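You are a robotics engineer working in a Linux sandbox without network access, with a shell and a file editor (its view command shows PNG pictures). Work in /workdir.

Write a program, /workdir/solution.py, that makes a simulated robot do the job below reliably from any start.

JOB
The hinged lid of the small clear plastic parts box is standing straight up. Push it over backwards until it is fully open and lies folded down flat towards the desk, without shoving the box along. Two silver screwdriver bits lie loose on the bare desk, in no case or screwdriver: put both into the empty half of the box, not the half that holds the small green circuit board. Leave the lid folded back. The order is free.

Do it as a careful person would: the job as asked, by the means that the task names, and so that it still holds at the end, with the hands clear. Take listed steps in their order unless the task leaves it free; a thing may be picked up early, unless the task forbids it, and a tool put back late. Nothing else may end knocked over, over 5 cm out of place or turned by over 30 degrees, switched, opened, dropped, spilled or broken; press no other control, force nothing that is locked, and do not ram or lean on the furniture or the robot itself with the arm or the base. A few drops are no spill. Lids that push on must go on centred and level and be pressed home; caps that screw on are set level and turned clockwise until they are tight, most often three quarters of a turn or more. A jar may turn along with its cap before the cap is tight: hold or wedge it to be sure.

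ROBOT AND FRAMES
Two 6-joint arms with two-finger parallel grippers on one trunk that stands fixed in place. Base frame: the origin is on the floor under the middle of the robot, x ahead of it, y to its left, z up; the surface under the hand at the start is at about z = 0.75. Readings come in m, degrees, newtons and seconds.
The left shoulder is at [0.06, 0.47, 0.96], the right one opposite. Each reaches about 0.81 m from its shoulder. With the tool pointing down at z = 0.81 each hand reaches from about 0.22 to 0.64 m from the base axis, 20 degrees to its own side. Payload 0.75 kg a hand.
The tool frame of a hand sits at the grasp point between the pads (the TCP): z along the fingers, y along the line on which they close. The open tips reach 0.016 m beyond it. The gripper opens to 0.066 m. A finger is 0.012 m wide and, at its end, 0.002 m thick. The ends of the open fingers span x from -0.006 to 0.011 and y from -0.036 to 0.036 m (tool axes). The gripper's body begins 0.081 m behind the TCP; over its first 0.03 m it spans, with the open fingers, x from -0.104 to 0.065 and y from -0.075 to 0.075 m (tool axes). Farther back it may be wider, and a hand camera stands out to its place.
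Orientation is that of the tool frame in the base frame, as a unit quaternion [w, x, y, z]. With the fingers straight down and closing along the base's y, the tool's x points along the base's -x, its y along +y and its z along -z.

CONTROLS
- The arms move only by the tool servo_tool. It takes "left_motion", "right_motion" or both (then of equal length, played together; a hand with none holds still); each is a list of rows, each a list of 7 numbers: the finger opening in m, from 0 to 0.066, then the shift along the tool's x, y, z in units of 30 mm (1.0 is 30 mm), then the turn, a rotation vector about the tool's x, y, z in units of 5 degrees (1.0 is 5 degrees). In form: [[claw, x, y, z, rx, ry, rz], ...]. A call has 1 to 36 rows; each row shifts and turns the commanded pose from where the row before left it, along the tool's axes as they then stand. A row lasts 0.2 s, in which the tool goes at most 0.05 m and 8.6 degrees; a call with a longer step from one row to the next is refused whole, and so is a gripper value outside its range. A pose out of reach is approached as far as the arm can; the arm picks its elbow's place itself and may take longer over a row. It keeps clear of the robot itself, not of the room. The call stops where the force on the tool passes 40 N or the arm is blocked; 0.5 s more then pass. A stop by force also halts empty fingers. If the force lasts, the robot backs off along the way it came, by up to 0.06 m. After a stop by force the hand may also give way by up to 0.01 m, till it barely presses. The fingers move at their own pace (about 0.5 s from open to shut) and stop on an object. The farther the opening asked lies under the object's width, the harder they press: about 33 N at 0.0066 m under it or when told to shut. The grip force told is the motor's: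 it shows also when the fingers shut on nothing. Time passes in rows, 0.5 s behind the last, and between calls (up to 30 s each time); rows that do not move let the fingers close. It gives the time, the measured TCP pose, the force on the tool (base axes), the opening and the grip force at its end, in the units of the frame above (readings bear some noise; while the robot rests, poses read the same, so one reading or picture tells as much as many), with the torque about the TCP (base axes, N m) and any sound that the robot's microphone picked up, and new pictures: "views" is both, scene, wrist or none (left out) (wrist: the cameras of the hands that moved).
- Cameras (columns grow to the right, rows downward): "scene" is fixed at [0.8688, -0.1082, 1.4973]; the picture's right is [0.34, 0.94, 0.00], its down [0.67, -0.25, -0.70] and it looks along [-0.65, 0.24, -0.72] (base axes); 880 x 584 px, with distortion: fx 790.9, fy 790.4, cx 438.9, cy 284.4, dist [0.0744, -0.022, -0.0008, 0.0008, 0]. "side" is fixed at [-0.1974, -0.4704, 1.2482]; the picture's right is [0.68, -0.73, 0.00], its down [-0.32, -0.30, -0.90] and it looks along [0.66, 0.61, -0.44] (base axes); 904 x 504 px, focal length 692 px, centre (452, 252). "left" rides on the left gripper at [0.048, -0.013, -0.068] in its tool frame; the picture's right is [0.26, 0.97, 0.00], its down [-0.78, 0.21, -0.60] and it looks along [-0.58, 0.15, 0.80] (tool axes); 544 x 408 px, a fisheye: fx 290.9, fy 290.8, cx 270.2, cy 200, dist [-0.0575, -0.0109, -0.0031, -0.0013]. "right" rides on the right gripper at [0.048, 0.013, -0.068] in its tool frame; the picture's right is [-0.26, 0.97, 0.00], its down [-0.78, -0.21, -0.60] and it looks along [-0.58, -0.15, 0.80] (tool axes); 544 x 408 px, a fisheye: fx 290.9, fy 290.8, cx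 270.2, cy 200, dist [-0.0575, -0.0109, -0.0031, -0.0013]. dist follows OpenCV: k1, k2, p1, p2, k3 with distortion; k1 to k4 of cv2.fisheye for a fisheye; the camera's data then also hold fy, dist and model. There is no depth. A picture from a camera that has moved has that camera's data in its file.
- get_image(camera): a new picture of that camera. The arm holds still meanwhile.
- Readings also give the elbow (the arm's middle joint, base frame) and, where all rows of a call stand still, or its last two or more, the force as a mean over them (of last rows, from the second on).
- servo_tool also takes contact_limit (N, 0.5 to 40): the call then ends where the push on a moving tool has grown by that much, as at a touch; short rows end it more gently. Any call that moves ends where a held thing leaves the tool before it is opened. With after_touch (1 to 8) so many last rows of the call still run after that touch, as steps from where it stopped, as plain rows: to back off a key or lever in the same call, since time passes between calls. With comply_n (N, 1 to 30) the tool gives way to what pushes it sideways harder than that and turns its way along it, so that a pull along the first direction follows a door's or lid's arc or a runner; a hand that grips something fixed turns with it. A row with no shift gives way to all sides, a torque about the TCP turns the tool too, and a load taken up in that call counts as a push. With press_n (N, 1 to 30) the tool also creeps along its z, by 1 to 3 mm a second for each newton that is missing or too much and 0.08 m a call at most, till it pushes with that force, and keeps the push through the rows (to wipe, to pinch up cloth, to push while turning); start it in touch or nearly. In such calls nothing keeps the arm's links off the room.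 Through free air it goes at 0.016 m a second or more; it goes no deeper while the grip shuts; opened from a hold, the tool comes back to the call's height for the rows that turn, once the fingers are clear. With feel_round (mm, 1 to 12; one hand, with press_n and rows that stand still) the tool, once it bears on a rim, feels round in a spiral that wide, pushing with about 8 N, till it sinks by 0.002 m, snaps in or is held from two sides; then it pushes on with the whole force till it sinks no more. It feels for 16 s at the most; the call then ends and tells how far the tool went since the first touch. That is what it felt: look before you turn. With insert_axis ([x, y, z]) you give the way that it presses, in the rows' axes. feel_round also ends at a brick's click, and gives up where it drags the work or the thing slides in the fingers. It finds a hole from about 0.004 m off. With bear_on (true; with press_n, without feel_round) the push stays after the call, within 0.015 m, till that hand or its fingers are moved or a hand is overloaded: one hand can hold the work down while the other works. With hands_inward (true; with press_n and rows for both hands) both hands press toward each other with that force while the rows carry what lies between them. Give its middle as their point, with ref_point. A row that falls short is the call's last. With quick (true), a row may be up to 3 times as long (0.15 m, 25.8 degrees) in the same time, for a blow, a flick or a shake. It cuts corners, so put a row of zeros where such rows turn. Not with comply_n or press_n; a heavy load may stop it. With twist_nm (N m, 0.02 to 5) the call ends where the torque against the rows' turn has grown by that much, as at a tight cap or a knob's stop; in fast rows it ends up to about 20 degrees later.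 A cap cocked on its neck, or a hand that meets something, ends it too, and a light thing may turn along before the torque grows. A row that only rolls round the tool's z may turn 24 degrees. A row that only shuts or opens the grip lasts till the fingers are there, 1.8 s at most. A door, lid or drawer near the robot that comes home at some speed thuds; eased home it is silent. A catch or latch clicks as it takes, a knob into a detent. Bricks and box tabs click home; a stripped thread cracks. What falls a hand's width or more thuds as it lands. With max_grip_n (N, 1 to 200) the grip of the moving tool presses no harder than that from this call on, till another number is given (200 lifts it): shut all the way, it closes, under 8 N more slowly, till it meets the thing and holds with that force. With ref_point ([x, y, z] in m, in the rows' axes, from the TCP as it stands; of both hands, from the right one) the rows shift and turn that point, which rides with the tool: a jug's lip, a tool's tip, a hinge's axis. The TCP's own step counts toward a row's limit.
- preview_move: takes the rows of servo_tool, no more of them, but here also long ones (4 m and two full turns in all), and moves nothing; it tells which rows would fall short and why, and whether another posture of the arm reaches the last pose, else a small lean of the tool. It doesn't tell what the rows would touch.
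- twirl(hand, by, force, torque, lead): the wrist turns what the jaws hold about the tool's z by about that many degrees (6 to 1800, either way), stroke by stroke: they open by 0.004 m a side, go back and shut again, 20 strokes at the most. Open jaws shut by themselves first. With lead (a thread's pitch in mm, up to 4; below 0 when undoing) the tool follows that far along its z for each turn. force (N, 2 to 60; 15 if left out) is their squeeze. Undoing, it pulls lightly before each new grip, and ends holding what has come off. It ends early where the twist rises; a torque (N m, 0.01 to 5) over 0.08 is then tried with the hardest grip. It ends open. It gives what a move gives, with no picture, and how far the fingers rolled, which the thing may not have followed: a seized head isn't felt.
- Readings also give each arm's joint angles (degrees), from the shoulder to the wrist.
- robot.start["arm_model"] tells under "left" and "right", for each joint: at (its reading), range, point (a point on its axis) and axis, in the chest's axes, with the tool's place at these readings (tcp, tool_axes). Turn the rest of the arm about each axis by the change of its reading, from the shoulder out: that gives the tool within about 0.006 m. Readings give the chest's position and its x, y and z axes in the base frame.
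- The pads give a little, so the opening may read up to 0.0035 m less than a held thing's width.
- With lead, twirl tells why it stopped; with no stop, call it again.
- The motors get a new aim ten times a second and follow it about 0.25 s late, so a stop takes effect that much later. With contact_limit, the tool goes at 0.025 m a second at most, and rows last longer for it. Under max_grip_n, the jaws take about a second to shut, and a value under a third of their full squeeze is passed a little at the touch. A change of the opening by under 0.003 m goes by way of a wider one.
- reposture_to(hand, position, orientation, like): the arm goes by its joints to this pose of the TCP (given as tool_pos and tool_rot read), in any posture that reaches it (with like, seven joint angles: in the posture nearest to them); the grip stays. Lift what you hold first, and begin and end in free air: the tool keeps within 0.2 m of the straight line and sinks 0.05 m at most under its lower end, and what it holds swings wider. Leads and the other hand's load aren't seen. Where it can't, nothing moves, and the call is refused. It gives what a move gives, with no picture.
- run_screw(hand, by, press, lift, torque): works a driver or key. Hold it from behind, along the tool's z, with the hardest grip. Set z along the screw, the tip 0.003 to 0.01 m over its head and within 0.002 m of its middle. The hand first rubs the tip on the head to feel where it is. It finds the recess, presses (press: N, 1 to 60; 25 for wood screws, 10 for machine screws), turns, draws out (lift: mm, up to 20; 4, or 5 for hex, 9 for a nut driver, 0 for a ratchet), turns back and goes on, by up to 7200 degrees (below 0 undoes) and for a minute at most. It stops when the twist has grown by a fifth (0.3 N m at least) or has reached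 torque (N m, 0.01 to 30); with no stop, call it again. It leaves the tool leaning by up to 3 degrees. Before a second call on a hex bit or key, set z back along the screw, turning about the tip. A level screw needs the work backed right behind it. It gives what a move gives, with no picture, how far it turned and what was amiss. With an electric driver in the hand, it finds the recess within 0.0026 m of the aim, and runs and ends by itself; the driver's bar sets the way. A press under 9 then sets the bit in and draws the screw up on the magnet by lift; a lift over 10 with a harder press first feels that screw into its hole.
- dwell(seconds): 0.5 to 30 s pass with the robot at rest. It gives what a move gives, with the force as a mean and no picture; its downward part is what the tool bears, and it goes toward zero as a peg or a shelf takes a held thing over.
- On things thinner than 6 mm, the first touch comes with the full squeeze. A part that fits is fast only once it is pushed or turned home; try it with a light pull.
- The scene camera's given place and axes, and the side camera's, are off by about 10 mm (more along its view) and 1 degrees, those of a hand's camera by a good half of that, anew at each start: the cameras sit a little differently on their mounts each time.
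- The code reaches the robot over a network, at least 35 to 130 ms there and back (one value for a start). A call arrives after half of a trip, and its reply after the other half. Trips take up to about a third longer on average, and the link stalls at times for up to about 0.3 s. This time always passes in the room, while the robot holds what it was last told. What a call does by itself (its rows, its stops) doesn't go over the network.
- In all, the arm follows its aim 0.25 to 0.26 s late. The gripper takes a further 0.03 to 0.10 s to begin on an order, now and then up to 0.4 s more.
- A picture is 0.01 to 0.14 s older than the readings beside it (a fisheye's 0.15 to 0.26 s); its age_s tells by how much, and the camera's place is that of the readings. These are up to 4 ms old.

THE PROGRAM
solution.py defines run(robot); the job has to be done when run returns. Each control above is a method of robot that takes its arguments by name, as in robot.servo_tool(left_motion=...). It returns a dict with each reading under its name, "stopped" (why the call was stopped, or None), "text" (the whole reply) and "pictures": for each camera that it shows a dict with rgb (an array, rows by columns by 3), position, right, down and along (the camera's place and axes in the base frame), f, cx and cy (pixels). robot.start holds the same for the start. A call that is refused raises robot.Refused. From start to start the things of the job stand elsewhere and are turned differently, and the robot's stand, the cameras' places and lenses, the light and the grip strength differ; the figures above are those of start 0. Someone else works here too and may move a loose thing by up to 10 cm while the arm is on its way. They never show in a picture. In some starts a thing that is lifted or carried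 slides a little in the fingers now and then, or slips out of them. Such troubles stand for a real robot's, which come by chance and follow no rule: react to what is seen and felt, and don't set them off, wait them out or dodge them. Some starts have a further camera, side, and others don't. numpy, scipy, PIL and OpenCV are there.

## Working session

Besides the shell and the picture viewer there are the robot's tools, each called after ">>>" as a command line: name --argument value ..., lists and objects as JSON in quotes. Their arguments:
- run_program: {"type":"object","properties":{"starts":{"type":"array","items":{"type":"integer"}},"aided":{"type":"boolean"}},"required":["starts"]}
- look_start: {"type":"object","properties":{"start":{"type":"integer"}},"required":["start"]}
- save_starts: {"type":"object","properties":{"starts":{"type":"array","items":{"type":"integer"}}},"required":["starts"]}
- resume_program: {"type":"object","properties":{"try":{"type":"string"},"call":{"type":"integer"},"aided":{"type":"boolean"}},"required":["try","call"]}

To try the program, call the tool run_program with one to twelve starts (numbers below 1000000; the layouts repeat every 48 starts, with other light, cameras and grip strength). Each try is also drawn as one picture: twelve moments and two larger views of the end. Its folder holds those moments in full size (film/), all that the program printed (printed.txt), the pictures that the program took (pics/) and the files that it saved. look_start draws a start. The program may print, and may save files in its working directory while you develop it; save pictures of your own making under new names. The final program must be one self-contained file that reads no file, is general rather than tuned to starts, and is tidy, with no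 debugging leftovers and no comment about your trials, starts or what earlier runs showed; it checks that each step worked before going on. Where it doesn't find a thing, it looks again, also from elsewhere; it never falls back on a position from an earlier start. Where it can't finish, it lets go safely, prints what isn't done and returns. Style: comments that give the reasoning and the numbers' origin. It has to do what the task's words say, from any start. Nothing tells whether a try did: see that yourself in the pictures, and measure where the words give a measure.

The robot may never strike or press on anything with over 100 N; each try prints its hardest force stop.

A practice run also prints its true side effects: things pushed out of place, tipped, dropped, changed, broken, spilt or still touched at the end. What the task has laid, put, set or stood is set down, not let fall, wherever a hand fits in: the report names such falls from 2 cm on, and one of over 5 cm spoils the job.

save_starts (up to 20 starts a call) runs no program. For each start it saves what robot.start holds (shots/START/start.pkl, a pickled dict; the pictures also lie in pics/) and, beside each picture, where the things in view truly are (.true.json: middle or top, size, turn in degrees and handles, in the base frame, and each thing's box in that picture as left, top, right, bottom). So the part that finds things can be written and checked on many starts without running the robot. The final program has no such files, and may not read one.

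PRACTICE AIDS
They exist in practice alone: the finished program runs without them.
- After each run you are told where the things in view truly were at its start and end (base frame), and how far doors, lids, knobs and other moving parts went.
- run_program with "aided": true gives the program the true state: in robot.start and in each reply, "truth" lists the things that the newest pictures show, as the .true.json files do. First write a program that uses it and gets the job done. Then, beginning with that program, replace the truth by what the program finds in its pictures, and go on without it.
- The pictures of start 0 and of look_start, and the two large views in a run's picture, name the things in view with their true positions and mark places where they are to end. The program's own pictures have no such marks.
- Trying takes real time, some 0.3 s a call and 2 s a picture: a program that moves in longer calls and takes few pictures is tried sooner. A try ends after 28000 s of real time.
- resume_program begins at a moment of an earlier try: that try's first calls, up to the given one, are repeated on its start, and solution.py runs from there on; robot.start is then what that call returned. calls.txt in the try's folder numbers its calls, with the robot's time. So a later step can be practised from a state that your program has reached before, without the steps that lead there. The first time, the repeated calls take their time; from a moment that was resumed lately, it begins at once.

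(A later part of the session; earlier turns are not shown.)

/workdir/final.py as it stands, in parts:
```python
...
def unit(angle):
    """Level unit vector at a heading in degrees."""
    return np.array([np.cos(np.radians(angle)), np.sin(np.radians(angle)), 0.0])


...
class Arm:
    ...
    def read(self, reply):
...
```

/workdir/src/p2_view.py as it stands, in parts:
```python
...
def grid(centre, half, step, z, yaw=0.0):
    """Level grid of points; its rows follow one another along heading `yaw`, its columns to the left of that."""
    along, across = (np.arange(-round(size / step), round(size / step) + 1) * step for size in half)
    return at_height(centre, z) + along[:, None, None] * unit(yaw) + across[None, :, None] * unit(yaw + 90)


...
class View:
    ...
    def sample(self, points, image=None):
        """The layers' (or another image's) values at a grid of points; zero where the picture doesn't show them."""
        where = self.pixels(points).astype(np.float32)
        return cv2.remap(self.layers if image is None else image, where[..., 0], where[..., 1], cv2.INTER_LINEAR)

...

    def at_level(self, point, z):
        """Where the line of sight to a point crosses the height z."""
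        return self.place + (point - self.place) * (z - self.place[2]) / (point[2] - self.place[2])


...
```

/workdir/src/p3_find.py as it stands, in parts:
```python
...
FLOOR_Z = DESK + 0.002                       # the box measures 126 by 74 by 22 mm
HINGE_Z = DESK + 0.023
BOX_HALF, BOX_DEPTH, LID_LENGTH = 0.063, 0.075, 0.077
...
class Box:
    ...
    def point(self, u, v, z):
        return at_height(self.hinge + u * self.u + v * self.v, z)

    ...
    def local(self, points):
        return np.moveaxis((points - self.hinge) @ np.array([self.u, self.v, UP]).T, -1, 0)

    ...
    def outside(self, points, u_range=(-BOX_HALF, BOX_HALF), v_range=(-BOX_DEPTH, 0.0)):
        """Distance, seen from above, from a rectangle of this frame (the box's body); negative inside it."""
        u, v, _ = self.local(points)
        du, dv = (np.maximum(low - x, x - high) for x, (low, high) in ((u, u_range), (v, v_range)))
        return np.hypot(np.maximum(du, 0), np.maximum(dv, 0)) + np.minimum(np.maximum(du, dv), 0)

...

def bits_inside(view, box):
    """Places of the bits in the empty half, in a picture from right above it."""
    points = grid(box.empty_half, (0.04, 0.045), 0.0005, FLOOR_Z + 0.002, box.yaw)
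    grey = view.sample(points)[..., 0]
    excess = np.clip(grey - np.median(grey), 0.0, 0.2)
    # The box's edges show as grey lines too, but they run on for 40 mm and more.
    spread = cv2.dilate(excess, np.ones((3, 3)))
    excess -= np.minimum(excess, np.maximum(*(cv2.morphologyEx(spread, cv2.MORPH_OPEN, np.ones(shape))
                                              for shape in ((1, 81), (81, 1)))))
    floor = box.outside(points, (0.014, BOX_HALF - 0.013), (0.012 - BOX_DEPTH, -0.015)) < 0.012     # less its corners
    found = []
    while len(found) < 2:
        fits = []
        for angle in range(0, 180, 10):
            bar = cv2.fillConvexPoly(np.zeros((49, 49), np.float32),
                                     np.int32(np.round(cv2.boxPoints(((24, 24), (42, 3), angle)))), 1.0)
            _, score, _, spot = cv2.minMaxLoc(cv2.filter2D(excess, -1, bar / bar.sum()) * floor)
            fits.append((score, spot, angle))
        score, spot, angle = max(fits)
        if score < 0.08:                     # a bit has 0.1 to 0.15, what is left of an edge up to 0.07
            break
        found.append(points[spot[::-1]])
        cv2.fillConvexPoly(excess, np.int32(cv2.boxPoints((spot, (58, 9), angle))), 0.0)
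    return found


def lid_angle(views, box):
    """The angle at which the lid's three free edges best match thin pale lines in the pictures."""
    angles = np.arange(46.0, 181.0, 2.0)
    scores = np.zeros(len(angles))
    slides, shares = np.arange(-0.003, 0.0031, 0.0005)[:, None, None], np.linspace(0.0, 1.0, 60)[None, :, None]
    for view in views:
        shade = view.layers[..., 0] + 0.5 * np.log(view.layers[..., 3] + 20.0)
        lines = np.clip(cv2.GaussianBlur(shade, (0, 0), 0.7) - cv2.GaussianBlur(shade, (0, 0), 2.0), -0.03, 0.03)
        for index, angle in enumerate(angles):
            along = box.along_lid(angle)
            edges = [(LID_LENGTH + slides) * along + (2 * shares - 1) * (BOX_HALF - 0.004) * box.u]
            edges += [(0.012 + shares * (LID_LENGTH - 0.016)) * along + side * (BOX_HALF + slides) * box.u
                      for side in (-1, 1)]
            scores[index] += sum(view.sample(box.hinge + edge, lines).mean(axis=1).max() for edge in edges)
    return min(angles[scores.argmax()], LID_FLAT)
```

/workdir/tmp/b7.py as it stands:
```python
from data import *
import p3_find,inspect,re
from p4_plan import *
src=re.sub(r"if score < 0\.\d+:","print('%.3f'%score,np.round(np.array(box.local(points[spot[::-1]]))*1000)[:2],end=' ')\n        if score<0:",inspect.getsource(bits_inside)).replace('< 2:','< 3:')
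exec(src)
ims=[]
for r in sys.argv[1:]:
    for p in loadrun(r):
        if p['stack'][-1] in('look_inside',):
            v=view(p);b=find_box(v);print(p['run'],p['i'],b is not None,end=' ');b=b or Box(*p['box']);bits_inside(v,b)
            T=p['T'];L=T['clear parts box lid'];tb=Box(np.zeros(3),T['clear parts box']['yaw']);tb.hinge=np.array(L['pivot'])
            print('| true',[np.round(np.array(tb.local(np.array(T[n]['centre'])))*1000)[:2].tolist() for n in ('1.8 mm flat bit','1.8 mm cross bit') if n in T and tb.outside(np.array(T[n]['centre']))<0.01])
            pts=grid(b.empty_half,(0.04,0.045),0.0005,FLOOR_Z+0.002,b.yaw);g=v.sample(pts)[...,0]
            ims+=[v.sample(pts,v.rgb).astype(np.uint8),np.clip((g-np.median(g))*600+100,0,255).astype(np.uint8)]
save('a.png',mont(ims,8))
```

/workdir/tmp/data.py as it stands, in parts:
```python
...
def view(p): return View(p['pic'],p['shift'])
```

View /workdir/tmp/a.png

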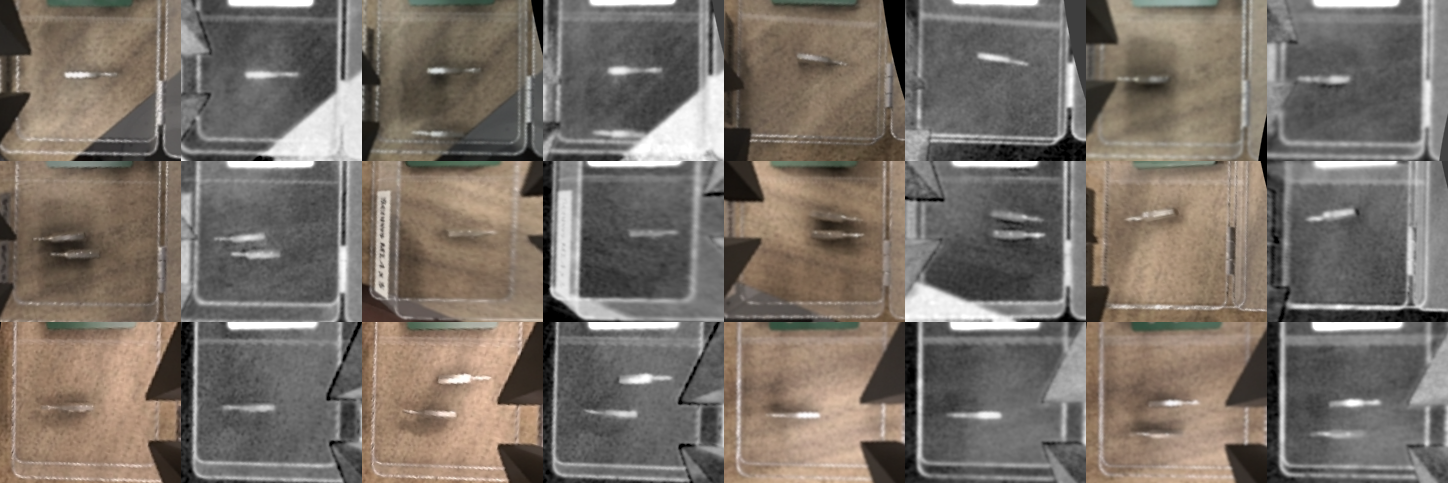

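```bash
cd /workdir; python - <<'E'
p='src/p3_find.py';s=open(p).read()
old=s[s.index("def bits_inside"):s.index("def lid_angle")]
new='''def bits_inside(view, box):
    """Places of the bits in the empty half, in a picture from above it."""
    points = grid(box.empty_half, (0.045, 0.05), 0.0005, FLOOR_Z + 0.002, box.yaw)
    grey = view.sample(points)[..., 0]
    excess = np.clip(grey - np.median(grey), 0.0, 0.2)
    # The box's edges show as grey lines too, but they run on for 35 mm and more.
    spread = cv2.dilate(excess, np.ones((3, 3)))
    excess -= np.minimum(excess, np.maximum(*(cv2.morphologyEx(spread, cv2.MORPH_OPEN, np.ones(shape))
                                              for shape in ((1, 71), (71, 1)))))
    floor = box.outside(points, (0.014, BOX_HALF - 0.013), (0.014 - BOX_DEPTH, -0.017)) < 0.012     # less its corners
    floor &= np.abs(box.local(view.at_level(points, HINGE_Z))[1]) > 0.005                           # and the hinge
    fits = []
    for angle in range(0, 180, 10):
        bar = cv2.fillConvexPoly(np.zeros((49, 49), np.float32),
                                 np.int32(np.round(cv2.boxPoints(((24, 24), (40, 2), angle)))), 1.0)
        strip = cv2.filter2D(excess, -1, bar / bar.sum())
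        # A bit has clear floor on both sides: 4 mm off, or 8 mm off if the other bit lies against it.
        sides = [np.minimum(*(np.roll(strip, np.int32(side * gap * unit(angle + 90)[1::-1]), (0, 1)) for gap in (8, 16)))
                 for side in (-1, 1)]
        fits.append((strip - np.maximum(*sides)) * floor)
    scores, angles, found = np.max(fits, axis=0), 10.0 * np.argmax(fits, axis=0), []
    while len(found) < 2:
        _, score, _, spot = cv2.minMaxLoc(scores)
        if score < 0.05:
            break
        found.append(points[spot[::-1]])
        cv2.fillConvexPoly(scores, np.int32(cv2.boxPoints((spot, (64, 13), angles[spot[::-1]]))), 0.0)
    return found


'''
s=s.replace(old,new)
open(p,'w').write(s)
p='src/p2_view.py';s=open(p).read()
s=s.replace('''    def at_level(self, point, z):
        """Where the line of sight to a point crosses the height z."""
        return self.place + (point - self.place) * (z - self.place[2]) / (point[2] - self.place[2])''','''    def at_level(self, points, z):
        """Where the lines of sight to points cross the height z."""
        return self.place + (points - self.place) * (z - self.place[2]) / (points[..., 2:] - self.place[2])''')
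open(p,'w').write(s)
E
cd tmp; python b7.py ../runs/016* ../runs/014*
```

```text
016_start100 63 True 0.157 [ 27. -40.] 0.067 [ 31. -47.] 0.055 [ 23. -50.] | true [[28.0, -35.0]]
016_start100 70 True 0.137 [ 25. -40.] 0.085 [ 56. -48.] 0.069 [ 28. -50.] | true [[26.0, -34.0], [58.0, -42.0]]
016_start104 42 True 0.163 [ 19. -37.] 0.060 [ 21. -43.] 0.052 [ 14. -45.] | true [[20.0, -31.0]]
016_start105 66 True 0.124 [ 29. -53.] 0.050 [ 33. -42.] 0.047 [ 25. -42.] | true [[30.0, -52.0]]
016_start105 73 True 0.132 [ 37. -47.] 0.131 [ 29. -52.] 0.059 [ 32. -45.] | true [[28.0, -52.0], [37.0, -43.0]]
016_start106 55 True 0.109 [ 62. -60.] 0.072 [ 26. -29.] 0.035 [ 56. -65.] | true [[26.0, -26.0]]
016_start106 65 True 0.095 [ 27. -24.] 0.074 [ 18. -28.] 0.046 [ 30. -10.] | true [[27.0, -26.0], [17.0, -26.0]]
016_start107 90 True 0.161 [ 17. -51.] 0.056 [ 19. -45.] 0.054 [ 22. -59.] | true [[18.0, -49.0]]
016_start126 31 True 0.115 [ 33. -47.] 0.070 [39. -5.] 0.044 [ 29. -37.] | true [[33.0, -47.0]]
016_start126 45 True 0.159 [ 18. -30.] 0.122 [ 35. -46.] 0.072 [ 21. -40.] | true [[36.0, -47.0], [18.0, -30.0]]
016_start134 31 True 0.138 [ 37. -45.] 0.060 [ 40. -36.] 0.048 [ 33. -36.] | true [[37.0, -47.0]]
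016_start134 43 True 0.157 [ 30. -37.] 0.083 [ 46. -46.] 0.061 [ 33. -33.] | true [[45.0, -47.0], [30.0, -38.0]]
014_start29 29 True 0.151 [ 33. -50.] 0.066 [52. -6.] 0.054 [ 33. -67.] | true [[31.0, -51.0]]
014_start29 41 True 0.149 [ 32. -52.] 0.136 [ 60. -50.] 0.081 [53. -8.] | true [[30.0, -51.0], [57.0, -45.0]]
014_start37 56 True 0.128 [ 42. -24.] 0.046 [ 46. -37.] 0.044 [41. -8.] | true [[42.0, -19.0]]
014_start7 29 True 0.155 [ 31. -46.] 0.062 [ 35. -53.] 0.059 [ 27. -53.] | true [[28.0, -41.0]]
014_start7 37 True 0.115 [ 27. -45.] 0.080 [ 32. -29.] 0.068 [ 46. -16.] | true [[27.0, -40.0], [32.0, -20.0]]
```

```bash
cd /workdir && wc -l src/*.py && cat src/p1_motion.py
```

```text
   72 src/dev.py
   57 src/exp.py
  266 src/p1_motion.py
  119 src/p2_view.py
  202 src/p3_find.py
  150 src/p4_plan.py
  395 src/p5_job.py
 1261 total
import cv2
import numpy as np
from scipy.optimize import least_squares
from scipy.spatial.transform import Rotation

DESK = 0.75                                  # height of the desk top, from the task
UP = np.array([0.0, 0.0, 1.0])
FINGERS_DOWN = np.diag([-1.0, 1.0, -1.0])    # tool axes with the fingers straight down
TIP = np.array([0.003, 0.0, 0.016])          # middle of the fingers' ends, tool frame
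WRIST = np.array([0.0, 0.0, -0.2])           # wrist centre, tool frame (arm model)
REACH = 0.575                                # of 0.606; with a straighter elbow its friction reads as 40 N at the hand
OPEN = 0.066
PINCH = 0.0025                               # 7 N on a 4 mm bit (5 N a mm); a full squeeze shoots it out of the tips
TRAVEL = 0.885                               # tip height that clears the upright lid (0.85) and the clutter


class Trouble(Exception):
    """A step did not work out; the caller backs off, looks again and retries."""


def unit(angle):
    """Level unit vector at a heading in degrees."""
    return np.array([np.cos(np.radians(angle)), np.sin(np.radians(angle)), 0.0])


def heading(vector):
    return np.degrees(np.arctan2(vector[1], vector[0]))


def wrap(angle):
    return (angle + 180.0) % 360.0 - 180.0


def at_height(point, z):
    return np.array([point[0], point[1], z])


def apart(a, b):
    """Distance of two points, seen from above."""
    return float(np.hypot(a[0] - b[0], a[1] - b[1]))


def attitude(yaw, lean=(0.0, 0.0)):
    """Tool axes: the hand camera faces heading `yaw`, the fingers lean by the level vector `lean` (degrees)."""
    tilt = Rotation.from_rotvec([lean[1], -lean[0], 0.0], degrees=True)
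    return (tilt * Rotation.from_euler("z", yaw, degrees=True)).as_matrix() @ FINGERS_DOWN


def yaw_and_lean(axes):
    """The inverse of attitude()."""
    level = axes[:2, 2]
    size = np.linalg.norm(level)
    lean = level / max(size, 1e-9) * np.degrees(np.arctan2(size, -axes[2, 2]))
    upright = attitude(0.0, lean) @ FINGERS_DOWN
    return heading(-(upright.T @ axes)[:, 0]), lean


class Arm:
    """One arm: its readings, its kinematics, and moves that make up for the joints' friction."""

    JOINTS = [0, 1, 3, 4, 5, 6]              # the third of the seven readings is a fixed dummy

    def __init__(self, robot, side):
        self.robot, self.side = robot, side
        model = robot.start["arm_model"][side]
        chest = np.array(robot.start["chest position"])
        self.zero = np.array(model["at"])[self.JOINTS]
        self.limits = np.array(model["range"])[self.JOINTS]
        self.pivots = np.array(model["point"])[self.JOINTS] + chest
        spins = np.array(model["axis"])[self.JOINTS]
        self.spins = spins / np.linalg.norm(spins, axis=1, keepdims=True)
        self.zero_tcp = np.array(model["tcp"]) + chest
        self.zero_axes = Rotation.from_matrix(np.array(model["tool_axes"]).T).as_matrix()
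        self.shoulder = self.pivots[1]
        self.slack = np.zeros(6)             # command minus reading, per joint, in degrees
        self.opening = OPEN
        self.mount = None                    # the hand camera's offset from its given place, once measured
        self.tilt = np.zeros(3)              # the hand's true attitude against the read one, seen along the arm
        self.joints = self.zero
        self.read(robot.start)

    def read(self, reply):
        w, x, y, z = reply[self.side + "_tool_rot"]
        self.axes = Rotation.from_quat([x, y, z, w]).as_matrix()
        self.tcp = np.array(reply[self.side + "_tool_pos"])
        self.tip = self.tcp + self.axes @ TIP
        self.joints = self.inverse(self.tip, self.axes, np.array(reply[self.side + "_joint angles"])[self.JOINTS])
        self.width = reply[self.side + "_gripper_width"]
        self.squeeze = reply[self.side + "_grasp_force"]
        self.force = np.array(reply[self.side + "_force"])

    def forward(self, joints):
        """TCP, tool axes and Jacobian at these joint angles."""
        turn, shift, lines = np.eye(3), np.zeros(3), []
        for pivot, spin, angle in zip(self.pivots, self.spins, np.radians(joints - self.zero)):
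            lines.append((turn @ pivot + shift, turn @ spin))
            step = cv2.Rodrigues(spin * angle)[0]
            turn, shift = turn @ step, turn @ (pivot - step @ pivot) + shift
        tcp = turn @ self.zero_tcp + shift
        points, spins = np.array(lines).transpose(1, 0, 2)
        return tcp, turn @ self.zero_axes, np.hstack([np.cross(spins, tcp - points), spins]).T

    def inverse(self, tip, axes, joints):
        """Joint angles for a pose, by Newton steps from a posture close by."""
        for _ in range(12):
            tcp, now, jacobian = self.forward(joints)
            miss = np.r_[tip - axes @ TIP - tcp, cv2.Rodrigues(axes @ now.T)[0].ravel()]
            if np.abs(miss).max() < 2e-5:
                break
            joints = joints + np.clip(np.degrees(np.linalg.lstsq(jacobian, miss, rcond=1e-3)[0]), -15, 15)
        return joints

    def bearing(self, point):
        return heading(point - self.shoulder)

    def stretch(self, tip, axes):
        return np.linalg.norm(tip + axes @ (WRIST - TIP) - self.shoulder)

    def lean_to_reach(self, tip, lean=(0.0, 0.0)):
        """Adds as much outward lean as it takes to bring the wrist within reach."""
        outward, lean = unit(self.bearing(tip))[:2], np.array(lean, float)
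        while self.stretch(tip, attitude(0.0, lean)) > REACH and np.linalg.norm(lean) < 70:
            lean += 0.25 * outward
        return lean

    def joints_allow(self, tip, lean):
        """Whether the joints before the roll stay 4 degrees inside their ranges at this pose."""
        joints = self.inverse(tip, attitude(self.bearing(tip), lean), np.r_[self.joints[:5], 0.0])[:5]
        return bool(np.all((joints > self.limits[:5, 0] + 4) & (joints < self.limits[:5, 1] - 4)))

    def dead_band(self, joints):
        """How far each joint trails its command while it turns down / up (degrees, measured in free air).

        The shoulder's friction grows with its load, so with the hand's distance: over 2 cm at the fingers.
        """
        distance = apart(self.forward(joints)[0], self.shoulder)
        return (np.array([-0.2, -3.4 * distance, -0.1, 0.0, -0.45, -0.2]),
                np.array([0.15, 0.35, 0.65, 0.0, 0.0, 0.25]))

    def line(self, tips, yaw, lean, step):
        """Poses along straight lines through the points; the roll goes the way round that its joint allows."""
        yaw0, lean0 = yaw_and_lean(self.axes)
        corners = np.vstack([self.tip, tips])
        lengths = np.r_[0.0, np.cumsum(np.linalg.norm(np.diff(corners, axis=0), axis=1) + 1e-9)]
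        bearing0, bearing1 = self.bearing(corners[0]), self.bearing(corners[-1])
        roll0, roll1 = wrap(yaw0 - bearing0), wrap(yaw - bearing1)
        turn = max(abs(roll1 - roll0 + bearing1 - bearing0), np.linalg.norm(lean - lean0))
        count = int(max(1, np.ceil(lengths[-1] / step), np.ceil(turn / 6.0)))
        poses = []
        for share in np.arange(1, count + 1) / count:
            point = np.array([np.interp(share * lengths[-1], lengths, axis) for axis in corners.T])
            poses.append((point, attitude(self.bearing(point) + roll0 + share * (roll1 - roll0),
                                          self.lean_to_reach(point, lean0 + share * (lean - lean0)))))
        return poses

    def follow(self, poses):
        """Takes the tip through the poses. A joint that turns round gets its dead band added at once."""
        joints, slack = self.joints, self.slack
        commands, sense, anchor = [joints + slack], np.zeros(6), joints
        for tip, axes in poses:
            target = self.inverse(tip, axes, joints)
            # A joint counts as under way once it is to go 0.15 degrees: about a millimetre at the fingers.
            moved = np.abs(target - anchor) > 0.15
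            sense = np.where(moved, np.sign(target - anchor), sense)
            anchor = np.where(moved, target, anchor)
            low, high = self.dead_band(target)
            slack = np.where(sense > 0, high, np.where(sense < 0, low, slack))
            if len(commands) == 1:
                commands.append(joints + slack)
            joints = target
            commands.append(joints + slack)
        before = self.joints
        self.play(self.rows(commands))
        # A joint that did turn is at the edge of its band; one that stuck has taken up part of it.
        low, high = self.dead_band(self.joints)
        turned = (np.abs(self.joints - before) > 0.3) & (sense != 0)
        self.slack = np.where(turned, slack, np.clip(commands[-1] - self.joints, low, high))

    def lower(self, z):
        """Goes on from a descent in steps of 2 mm: to the height z, or till the fingers bear on something.

        Friction alone makes the hand trail and shows as force, so a touch is when both grow (2 N a millimetre).
        """
        top, sliding, sunk = self.tip[2], max(self.force[2], 4.0), 0.0
        while self.tip[2] > z + 0.0005:
            depth = np.clip(self.tip[2] - z, 0.001, 0.002)
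            command = self.joints + self.slack
            deeper = self.inverse(self.tip - depth * UP, self.axes, self.joints) + self.slack
            self.play(self.rows([command, deeper]))
            self.slack, sunk = deeper - self.joints, sunk + depth
            behind = sunk - (top - self.tip[2])
            if behind > 0.007 or behind > 0.0015 and self.force[2] > sliding + 3.0:
                break

    def relax(self):
        """Puts each command in the middle of its dead band: the hand stays where it is, and presses on nothing."""
        middle = np.mean(self.dead_band(self.joints), axis=0)
        self.play(self.rows([self.joints + self.slack, self.joints + middle]))
        self.slack = middle

    def rows(self, commands):
        """servo_tool rows (units of 30 mm and 5 degrees) through these joint commands."""
        rows = []
        for start, end in zip(commands, commands[1:]):
            (tcp0, axes0, _), (tcp1, axes1, _) = self.forward(start), self.forward(end)
            turn = Rotation.from_matrix(axes0.T @ axes1).as_rotvec()
            parts = int(max(np.linalg.norm(tcp1 - tcp0) / 0.048, np.degrees(np.linalg.norm(turn)) / 8.4)) + 1
            for part in range(parts):
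                axes = axes0 @ Rotation.from_rotvec(turn * part / parts).as_matrix()
                row = np.r_[self.opening, axes.T @ (tcp1 - tcp0) / 0.03 / parts, np.degrees(turn) / 5.0 / parts]
                rows.append(row.tolist())
        return rows

    def play(self, rows):
        rows = rows + [[self.opening, 0, 0, 0, 0, 0, 0]]     # the arm is 0.25 s late: let it settle
        for first in range(0, len(rows), 36):
            reply = self.robot.servo_tool(**{self.side + "_motion": rows[first:first + 36]})
            self.read(reply)
            if reply["stopped"]:
                self.slack = np.zeros(6)     # after a stop the command is put where the tool is
                raise Trouble(f"the {self.side} arm stopped: {reply['stopped']}")

    def move(self, tip, yaw=None, lean=None, step=0.025, via=()):
        """Takes the tip along straight lines, `step` metres a row."""
        yaw_now, lean_now = yaw_and_lean(self.axes)
        self.follow(self.line([*via, tip], yaw_now if yaw is None else yaw,
                              lean_now if lean is None else np.array(lean, float), step))

    def rise(self, z=TRAVEL):
        if self.tip[2] < z - 0.012:
            self.move(at_height(self.tip, z), via=[self.tip + 0.01 * UP], step=0.012)

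    def travel(self, tip, yaw, lean=(0.0, 0.0), opening=OPEN):
        """Up out of the clutter first; the fingers change their opening only on the way across."""
        self.rise()
        self.opening = PINCH if self.holds() else opening
        self.move(tip, yaw, lean)

    def hover(self, point, yaw):
        """Points the fingers at a spot from above; the hand camera then has it in clear view, short of them."""
        outward, tip, lean = unit(self.bearing(point)), at_height(point, TRAVEL), 0.0
        while self.stretch(tip, attitude(0.0, lean * outward[:2])) > REACH and lean < 50:
            lean += 0.5
            tip = at_height(point - (TRAVEL - DESK) * np.tan(np.radians(lean)) * outward, TRAVEL)
        self.travel(tip, yaw, lean * outward[:2])

    def grip(self, opening):
        self.opening = opening
        self.play([[opening, 0, 0, 0, 0, 0, 0]])

    def lowest(self):
        """Height of the lowest corner of the tilted fingertips, which are 10 mm wide."""
        return self.tip[2] - 0.005 * abs(self.axes[2, 0]) - self.opening / 2 * abs(self.axes[2, 1])

    def holds(self):
        """The pinch leaves a gap, so empty fingers press with next to nothing."""
        return self.opening == PINCH and self.squeeze > 2.0

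    def park(self):
        """High up on its own side, out of the other arm's way."""
        spot = np.array([0.33, np.sign(self.shoulder[1]) * 0.36, 0.98])
        if np.linalg.norm(self.tip - spot) > 0.03:
            self.travel(spot, 0.0)

    def picture(self):
        return self.robot.get_image(camera=self.side)["pictures"][self.side]
```

```bash
cd /workdir && cat src/p2_view.py
```

```text
from p1_motion import *
import copy
# ---8<---

BENCH_MIDDLE, BENCH_HALF = np.array([0.47, 0.0, DESK]), (0.32, 0.6)      # all of the desk that a hand can get to

# Outline of a fingertip as the hand camera sees it: outer edge, near corner, far corner, inner edge (tool frame).
FINGER_OUTLINE = np.array([[0.0155, 0.009, -0.009], [0.008, 0.0, 0.016], [-0.002, 0.0, 0.016],
                           [-0.0115, 0.0025, -0.009]])


def grid(centre, half, step, z, yaw=0.0):
    """Level grid of points; its rows follow one another along heading `yaw`, its columns to the left of that."""
    along, across = (np.arange(-round(size / step), round(size / step) + 1) * step for size in half)
    return at_height(centre, z) + along[:, None, None] * unit(yaw) + across[None, :, None] * unit(yaw + 90)


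def colours(rgb):
    """Four layers: how much greyer than the desk a pixel is, how much greener, whether it is bare wood, how bright.

    Ratios of the channels don't change with light and shade, and taking them against the desk's own removes
    the camera's colour cast. In log(red / blue), steel is 0.15 to 0.3 greyer than the wood.
    """
    red, green, blue = np.log(rgb + 6.0).transpose(2, 0, 1)
    warm, yellow = red - blue, green - blue
    clipped = rgb > 250
    brown = (warm > 0.15) & (yellow > 0.35 * warm) & (yellow < 0.95 * warm) & (green > np.log(70)) & ~clipped[..., 0]
    if brown.sum() > 500:                    # lamplight makes grey things brown too, but the wood is the warmest
        brown &= np.abs(warm - np.percentile(warm[brown], 85)) < 0.12
    desk_warm, desk_yellow = (np.median(warm[brown]), np.median(yellow[brown])) if brown.sum() > 500 else (0.4, 0.24)
    less_warm, less_yellow = desk_warm - warm, desk_yellow - yellow
    # Under the lamp red clips first: then green against blue tells (0.6 as strongly); after green, only white does.
    grey = np.where(clipped[..., 0], np.minimum(less_warm, less_yellow / 0.6), less_warm)
    glare = cv2.medianBlur(rgb[..., 1].astype(np.uint8), 31) > 236
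    grey[glare & clipped[..., 1] & ~clipped[..., 2]] = 0.0
    greenness = np.where(clipped[..., 0], 0.0, less_warm - less_yellow)
    grey, greenness = (cv2.GaussianBlur(layer, (0, 0), 0.7) for layer in (grey, greenness))
    wood = (np.abs(grey) < 0.12) & (np.abs(greenness) < 0.1) & (green > np.log(45))
    return np.dstack([grey, greenness, wood, rgb.mean(axis=2)]).astype(np.float32)


class View:
    """A picture with its camera: maps between points in the base frame and pixels."""

    def __init__(self, picture, shift=(0.0, 0.0, 0.0)):
        self.rgb = np.asarray(picture["rgb"], np.float32)
        self.place = np.array(picture["position"]) + shift
        self.axes = Rotation.from_matrix([picture["right"], picture["down"], picture["along"]]).as_matrix()
        self.focal = np.array([picture["f"], picture.get("fy", picture["f"])])
        self.centre = np.array([picture["cx"], picture["cy"]])
        self.fisheye = picture.get("model") == "fisheye"
        self.dist = np.r_[picture.get("dist", []), np.zeros(5)]
        self.layers = colours(self.rgb)

    def pixels(self, points):
        """Where points show. Those far off the lens's axis, where its formula folds over, go off the picture."""
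        x, y, z = np.moveaxis((np.asarray(points) - self.place) @ self.axes.T, -1, 0)
        radius = np.hypot(x, y) + 1e-9
        angle, d = np.arctan2(radius, z), self.dist
        if self.fisheye:
            bent = angle * np.polyval([d[3], d[2], d[1], d[0], 1.0], angle ** 2)
            flat, seen = np.stack([x, y], -1) * (bent / radius)[..., None], angle < 1.0
        else:
            x, y = x / z, y / z
            r2 = x * x + y * y
            gain = np.polyval([d[4], d[1], d[0], 1.0], r2)
            flat = np.stack([x * gain + 2 * d[2] * x * y + d[3] * (r2 + 2 * x * x),
                             y * gain + 2 * d[3] * x * y + d[2] * (r2 + 2 * y * y)], -1)
            seen = angle < 0.9
        return np.where(seen[..., None], flat * self.focal + self.centre, -100.0)

    def sample(self, points, image=None):
        """The layers' (or another image's) values at a grid of points; zero where the picture doesn't show them."""
        where = self.pixels(points).astype(np.float32)
        return cv2.remap(self.layers if image is None else image, where[..., 0], where[..., 1], cv2.INTER_LINEAR)

    def field(self, z):
        """A 1 mm grid over the part of the desk that this camera shows sharply enough."""
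        if not self.fisheye:
            return grid(BENCH_MIDDLE, BENCH_HALF, 0.001, z)
        height = self.place[2] - z
        return grid(self.place + 0.8 * height * self.axes[2], (0.85 * height + 0.02,) * 2, 0.001, z)

    def turned(self, pivot, turn):
        """The same picture, its camera turned about a point."""
        view = copy.copy(self)
        view.place, view.axes = pivot + turn.apply(self.place - pivot), turn.apply(self.axes)
        return view

    def at_level(self, points, z):
        """Where the lines of sight to points cross the height z."""
        return self.place + (points - self.place) * (z - self.place[2]) / (points[..., 2:] - self.place[2])


def finger_shift(pictures, tcp, axes):
    """How far the hand camera sits from its given place (tool frame), found from the open fingertips.

    The camera's mount is off by some 5 mm, more than a bit is wide. The fingers stay put in its pictures
    while the desk passes behind them, so in the brightest value of each pixel they alone are dark.
    """
    view = View(pictures[-1])
    bright = np.log(np.max([np.mean(picture["rgb"], axis=2) for picture in pictures], axis=0) + 20.0)
    apexes, found = [], []
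    for side in (-1.0, 1.0):
        outline = tcp + (FINGER_OUTLINE + [0.0, OPEN / 2, 0.0]) * [1.0, side, 1.0] @ axes.T
        corners = view.pixels(outline)
        wedge = np.zeros((101, 101), np.uint8)
        cv2.fillPoly(wedge, [np.round((corners - corners[1] + 50) * 16).astype(np.int32)], 1, shift=4)
        rim = cv2.morphologyEx(wedge, cv2.MORPH_GRADIENT, cv2.getStructuringElement(cv2.MORPH_ELLIPSE, (7, 7)))
        rim = rim * (np.hypot(*np.mgrid[-50:51, -50:51]) < 30)
        inside, outside = rim * wedge, rim * (1 - wedge)
        contrast = cv2.filter2D(bright, -1, outside / outside.sum() - inside / inside.sum())
        rows, columns = np.indices(contrast.shape)
        contrast[np.hypot(columns - corners[1, 0], rows - corners[1, 1]) > 55] = -1.0
        apexes.append(outline[1])
        found.append(np.unravel_index(contrast.argmax(), contrast.shape)[::-1])
    fit = least_squares(lambda shift: (view.pixels(apexes - axes @ shift) - found).ravel(), np.zeros(3), x_scale=1e-3)
    # The mount is off by 6 mm or so along each axis; four times that, or a poor fit, means the tips weren't seen.
    return fit.x if np.abs(fit.x).max() < 0.025 and np.abs(fit.fun).max() < 4.0 else None
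```

```bash
cd /workdir && cat src/p3_find.py
```

```text
from p2_view import *
from collections import namedtuple
# ---8<---

BIT_Z = DESK + 0.002                         # a bit is a 4 mm hexagon, 26 mm long
BOARD_Z = DESK + 0.005                       # the board measures 44 by 48 mm
FLOOR_Z = DESK + 0.002                       # the box measures 126 by 74 by 22 mm
HINGE_Z = DESK + 0.023
BOX_HALF, BOX_DEPTH, LID_LENGTH = 0.063, 0.075, 0.077
LID_UP, LID_FLAT = 95.0, 170.0               # degrees from shut; the hinge stops at 170
FOLDED = 165.0                               # the pictures give the lid's angle to about 4 degrees

Bit = namedtuple("Bit", "place axis quality")


class Box:
    """The box's own frame: u along the hinge towards the empty half, v backwards, from the hinge's middle."""

    def __init__(self, board, yaw):
        self.board, self.yaw = board, yaw
        self.u, self.v = unit(yaw), unit(yaw + 90)
        self.hinge = at_height(board + 0.031 * self.u + 0.038 * self.v, HINGE_Z)
        self.empty_half = self.point(0.03, -0.038, FLOOR_Z)

    def point(self, u, v, z):
        return at_height(self.hinge + u * self.u + v * self.v, z)

    def matches(self, other):
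        """The same box unmoved, but for the errors of the hands' readings."""
        return apart(self.board, other.board) < 0.025 and abs(wrap(self.yaw - other.yaw)) < 20

    def local(self, points):
        return np.moveaxis((points - self.hinge) @ np.array([self.u, self.v, UP]).T, -1, 0)

    def along_lid(self, angle):
        return -np.cos(np.radians(angle)) * self.v + np.sin(np.radians(angle)) * UP

    def outside(self, points, u_range=(-BOX_HALF, BOX_HALF), v_range=(-BOX_DEPTH, 0.0)):
        """Distance, seen from above, from a rectangle of this frame (the box's body); negative inside it."""
        u, v, _ = self.local(points)
        du, dv = (np.maximum(low - x, x - high) for x, (low, high) in ((u, u_range), (v, v_range)))
        return np.hypot(np.maximum(du, 0), np.maximum(dv, 0)) + np.minimum(np.maximum(du, dv), 0)

    def from_lid(self, points, angle):
        offsets, along = points - self.hinge, self.along_lid(angle)
        nearest = (np.clip(offsets @ self.u, -BOX_HALF, BOX_HALF)[..., None] * self.u
                   + np.clip(offsets @ along, 0.0, LID_LENGTH)[..., None] * along)
        return np.linalg.norm(offsets - nearest, axis=-1)

    def clearance(self, points, angle):
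        """Distance from the walls, the divider and the lid at this angle."""
        level = np.minimum(np.abs(self.outside(points)), self.outside(points, (0.0, 0.0)))
        return np.minimum(np.hypot(level, np.maximum(points[..., 2] - HINGE_Z, 0.0)), self.from_lid(points, angle))

    def hides(self, view, point, margin):
        """Whether the line of sight to a point on the desk runs through the box, whose hinges look like bits."""
        return min(self.outside(view.at_level(point, z)) for z in np.linspace(BIT_Z, HINGE_Z, 4)) < margin


def find_box(view):
    """The box, placed by its green board, or None. The plastic itself hardly shows."""
    points = view.field(BOARD_Z)
    _, greenness, _, brightness = view.sample(points).transpose(2, 0, 1)
    best, best_fill = None, 0.92             # green parts of the drone fill less of their bounding rectangle
    for level in (0.12, 0.18, 0.26):         # glare and the clear lid wash the green out, from 0.6 down to 0.25
        mask = ((greenness > level) & (brightness > 25)).astype(np.uint8)
        mask = cv2.morphologyEx(mask, cv2.MORPH_OPEN, np.ones((3, 3)))
        for contour in cv2.findContours(mask, cv2.RETR_EXTERNAL, cv2.CHAIN_APPROX_SIMPLE)[0]:
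            (column, row), size, angle = cv2.minAreaRect(contour)
            if min(size) < 38 or max(size) > 55:
                continue
            place = points[0, 0] + [row * 0.001, column * 0.001, 0.0]
            patch = view.sample(grid(place, (0.03, 0.03), 0.001, BOARD_Z, -angle))[..., 1]
            board, border = patch[10:-10, 10:-10], np.r_[patch[0], patch[-1], patch[:, 0], patch[:, -1]]
            # The end with the holes and the amber tape is the least green, and points at the empty half.
            ends = [board[-15:, 8:-8].mean(), board[8:-8, -15:].mean(), board[:15, 8:-8].mean(), board[8:-8, :15].mean()]
            green = np.percentile(board, 75)
            fill = cv2.contourArea(cv2.convexHull(contour)) / np.prod(size)
            if fill > best_fill and np.median(border) < 0.3 * green and np.diff(np.sort(ends))[0] > 0.12 * green:
                best, best_fill = Box(place, wrap(90 * np.argmin(ends) - angle)), fill
    return best


def grey_excess(layers):
    """How much greyer than its surroundings each point of a 1 mm grid is."""
    grey = np.where(layers[..., 3] < 1, 0.4, layers[..., 0])
    ground = cv2.medianBlur(np.clip(grey * 250 + 100, 0, 255).astype(np.uint8), 21) / 250.0 - 0.4
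    return cv2.GaussianBlur(grey - np.minimum(ground, 0.15), (0, 0), 0.8)


def find_bits(view):
    """Steel-grey strips of a bit's size with bare wood all round, the clearest first."""
    points = view.field(BIT_Z)
    layers = view.sample(points)
    excess, found = grey_excess(layers), []
    for level in (0.04, 0.06, 0.09, 0.13, 0.18):
        _, labels, boxes, _ = cv2.connectedComponentsWithStats((excess > level).astype(np.uint8))
        for label in np.flatnonzero((boxes[:, 4] > 35) & (boxes[:, 2:4].max(axis=1) < 37)):
            left, top, wide, high = boxes[label, :4]
            window = np.s_[max(top - 8, 0):top + high + 8, max(left - 8, 0):left + wide + 8]
            blob = labels[window] == label
            gap = cv2.distanceTransform((~blob).astype(np.uint8), cv2.DIST_L2, 3)
            ring = (gap > 2.5) & (gap < 7)
            spots, near = points[window][blob], layers[window]
            axis = np.linalg.eigh(np.cov(spots[:, :2].T))[1][:, 1]
            length = np.ptp(spots[:, :2] @ axis) * 1000 + 1
            width = blob.sum() / length
            peak, clutter = np.percentile(excess[window][blob], 90), np.percentile(excess[window][ring], 95)
            # Sizes count at about half the peak. Black things are grey too, but far darker than the wood.
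            if (0.25 < level / peak < 0.62 and 17 < length < 34 and width < 7 and clutter < 0.45 * peak
                    and near[ring, 2].mean() > 0.85 and near[blob, 3].mean() > 0.72 * near[ring, 3].mean()):
                quality = min(peak, 0.22) - 2.5 * max(clutter, 0) - 0.006 * abs(length - 26) - 0.02 * max(width - 5, 0)
                found.append(Bit(spots.mean(axis=0), heading(axis), quality))
    bits = []
    for bit in sorted(found, key=lambda bit: -bit.quality):
        if bit.quality > 0.02 and all(apart(bit.place, other.place) > 0.008 for other in bits):
            bits.append(bit)
    return bits


def loose_bits(view, box):
    """The bits that lie on the desk, outside the box; the box is taken from this same picture if it shows it."""
    here = find_box(view)
    return [bit for bit in find_bits(view) if not (here or box).hides(view, bit.place, 0.007 if here else 0.015)]


def trace_bit(view, bit):
    """Finds a bit again from close by, within 8 mm of where it was. Returns it and its thick end, or (None, 0).

    Only 15 mm of a bit are hexagon; the fingers can't hold the 2 mm neck. Glints make the neck look as grey
    as the shank, so the ends are told by how far apart their two edges lie: the shank's about 1 mm more.
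    The thick end is given as that difference in mm, positive if it lies along the bit's heading.
    """
    step = 0.00025
    bar = cv2.GaussianBlur(np.pad(np.ones((105, 13), np.float32), 12), (0, 0), 2.0)
    fits = []
    for axis in bit.axis + np.arange(-12, 13, 3):
        points = grid(bit.place, (0.024, 0.0125), step, bit.place[2], axis)
        grey = view.sample(points)[..., 0]
        excess = np.clip(grey - np.median(grey), 0.0, 0.2)
        _, score, _, (column, row) = cv2.minMaxLoc(cv2.matchTemplate(excess, bar, cv2.TM_CCOEFF_NORMED))
        fits.append(Bit(points[row + bar.shape[0] // 2, column + bar.shape[1] // 2], axis, score))
    bit = max(fits, key=lambda fit: fit.quality)
    brightness = view.sample(grid(bit.place, (0.012, 0.008), 0.001, bit.place[2], bit.axis))[..., 3]
    # Steel is as bright as the wood or brighter; a black pin of the same size has 0.6 of that.
    if bit.quality < 0.6 or brightness[:, 7:10].mean() < 0.72 * np.median(brightness):
        return None, 0.0
    red, _, blue = np.log(view.sample(grid(bit.place, (0.01, 0.0035), step, bit.place[2], bit.axis), view.rgb) + 6.0).T
    widths = []
    for end in (np.s_[:, :26], np.s_[:, -26:]):
        edges = np.diff(cv2.GaussianBlur((red - blue)[end], (9, 1), 2.0), axis=0) ** 2
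        edges = (edges / (edges.max(axis=0) + 1e-12)).mean(axis=1)
        edges, across = np.maximum(edges - np.percentile(edges, 15), 1e-6), np.arange(len(edges)) * step * 1000
        widths.append(2 * np.average(np.abs(across - np.average(across, weights=edges)), weights=edges))
    return bit, widths[1] - widths[0]


def bits_inside(view, box):
    """Places of the bits in the empty half, in a picture from above it."""
    points = grid(box.empty_half, (0.045, 0.05), 0.0005, FLOOR_Z + 0.002, box.yaw)
    grey = view.sample(points)[..., 0]
    excess = np.clip(grey - np.median(grey), 0.0, 0.2)
    # The box's edges show as grey lines too, but they run on for 35 mm and more.
    spread = cv2.dilate(excess, np.ones((3, 3)))
    excess -= np.minimum(excess, np.maximum(*(cv2.morphologyEx(spread, cv2.MORPH_OPEN, np.ones(shape))
                                              for shape in ((1, 71), (71, 1)))))
    floor = box.outside(points, (0.014, BOX_HALF - 0.013), (0.014 - BOX_DEPTH, -0.017)) < 0.012     # less its corners
    floor &= np.abs(box.local(view.at_level(points, HINGE_Z))[1]) > 0.005                           # and the hinge
    fits = []
    for angle in range(0, 180, 10):
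        bar = cv2.fillConvexPoly(np.zeros((49, 49), np.float32),
                                 np.int32(np.round(cv2.boxPoints(((24, 24), (40, 2), angle)))), 1.0)
        strip = cv2.filter2D(excess, -1, bar / bar.sum())
        # A bit has clear floor on both sides: 4 mm off, or 8 mm off if the other bit lies against it.
        sides = [np.minimum(*(np.roll(strip, np.int32(side * gap * unit(angle + 90)[1::-1]), (0, 1)) for gap in (8, 16)))
                 for side in (-1, 1)]
        fits.append((strip - np.maximum(*sides)) * floor)
    scores, angles, found = np.max(fits, axis=0), 10.0 * np.argmax(fits, axis=0), []
    while len(found) < 2:
        _, score, _, spot = cv2.minMaxLoc(scores)
        if score < 0.05:
            break
        found.append(points[spot[::-1]])
        cv2.fillConvexPoly(scores, np.int32(cv2.boxPoints((spot, (64, 13), angles[spot[::-1]]))), 0.0)
    return found


def lid_angle(views, box):
    """The angle at which the lid's three free edges best match thin pale lines in the pictures."""
    angles = np.arange(46.0, 181.0, 2.0)
    scores = np.zeros(len(angles))
    slides, shares = np.arange(-0.003, 0.0031, 0.0005)[:, None, None], np.linspace(0.0, 1.0, 60)[None, :, None]
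    for view in views:
        shade = view.layers[..., 0] + 0.5 * np.log(view.layers[..., 3] + 20.0)
        lines = np.clip(cv2.GaussianBlur(shade, (0, 0), 0.7) - cv2.GaussianBlur(shade, (0, 0), 2.0), -0.03, 0.03)
        for index, angle in enumerate(angles):
            along = box.along_lid(angle)
            edges = [(LID_LENGTH + slides) * along + (2 * shares - 1) * (BOX_HALF - 0.004) * box.u]
            edges += [(0.012 + shares * (LID_LENGTH - 0.016)) * along + side * (BOX_HALF + slides) * box.u
                      for side in (-1, 1)]
            scores[index] += sum(view.sample(box.hinge + edge, lines).mean(axis=1).max() for edge in edges)
    return min(angles[scores.argmax()], LID_FLAT)
```

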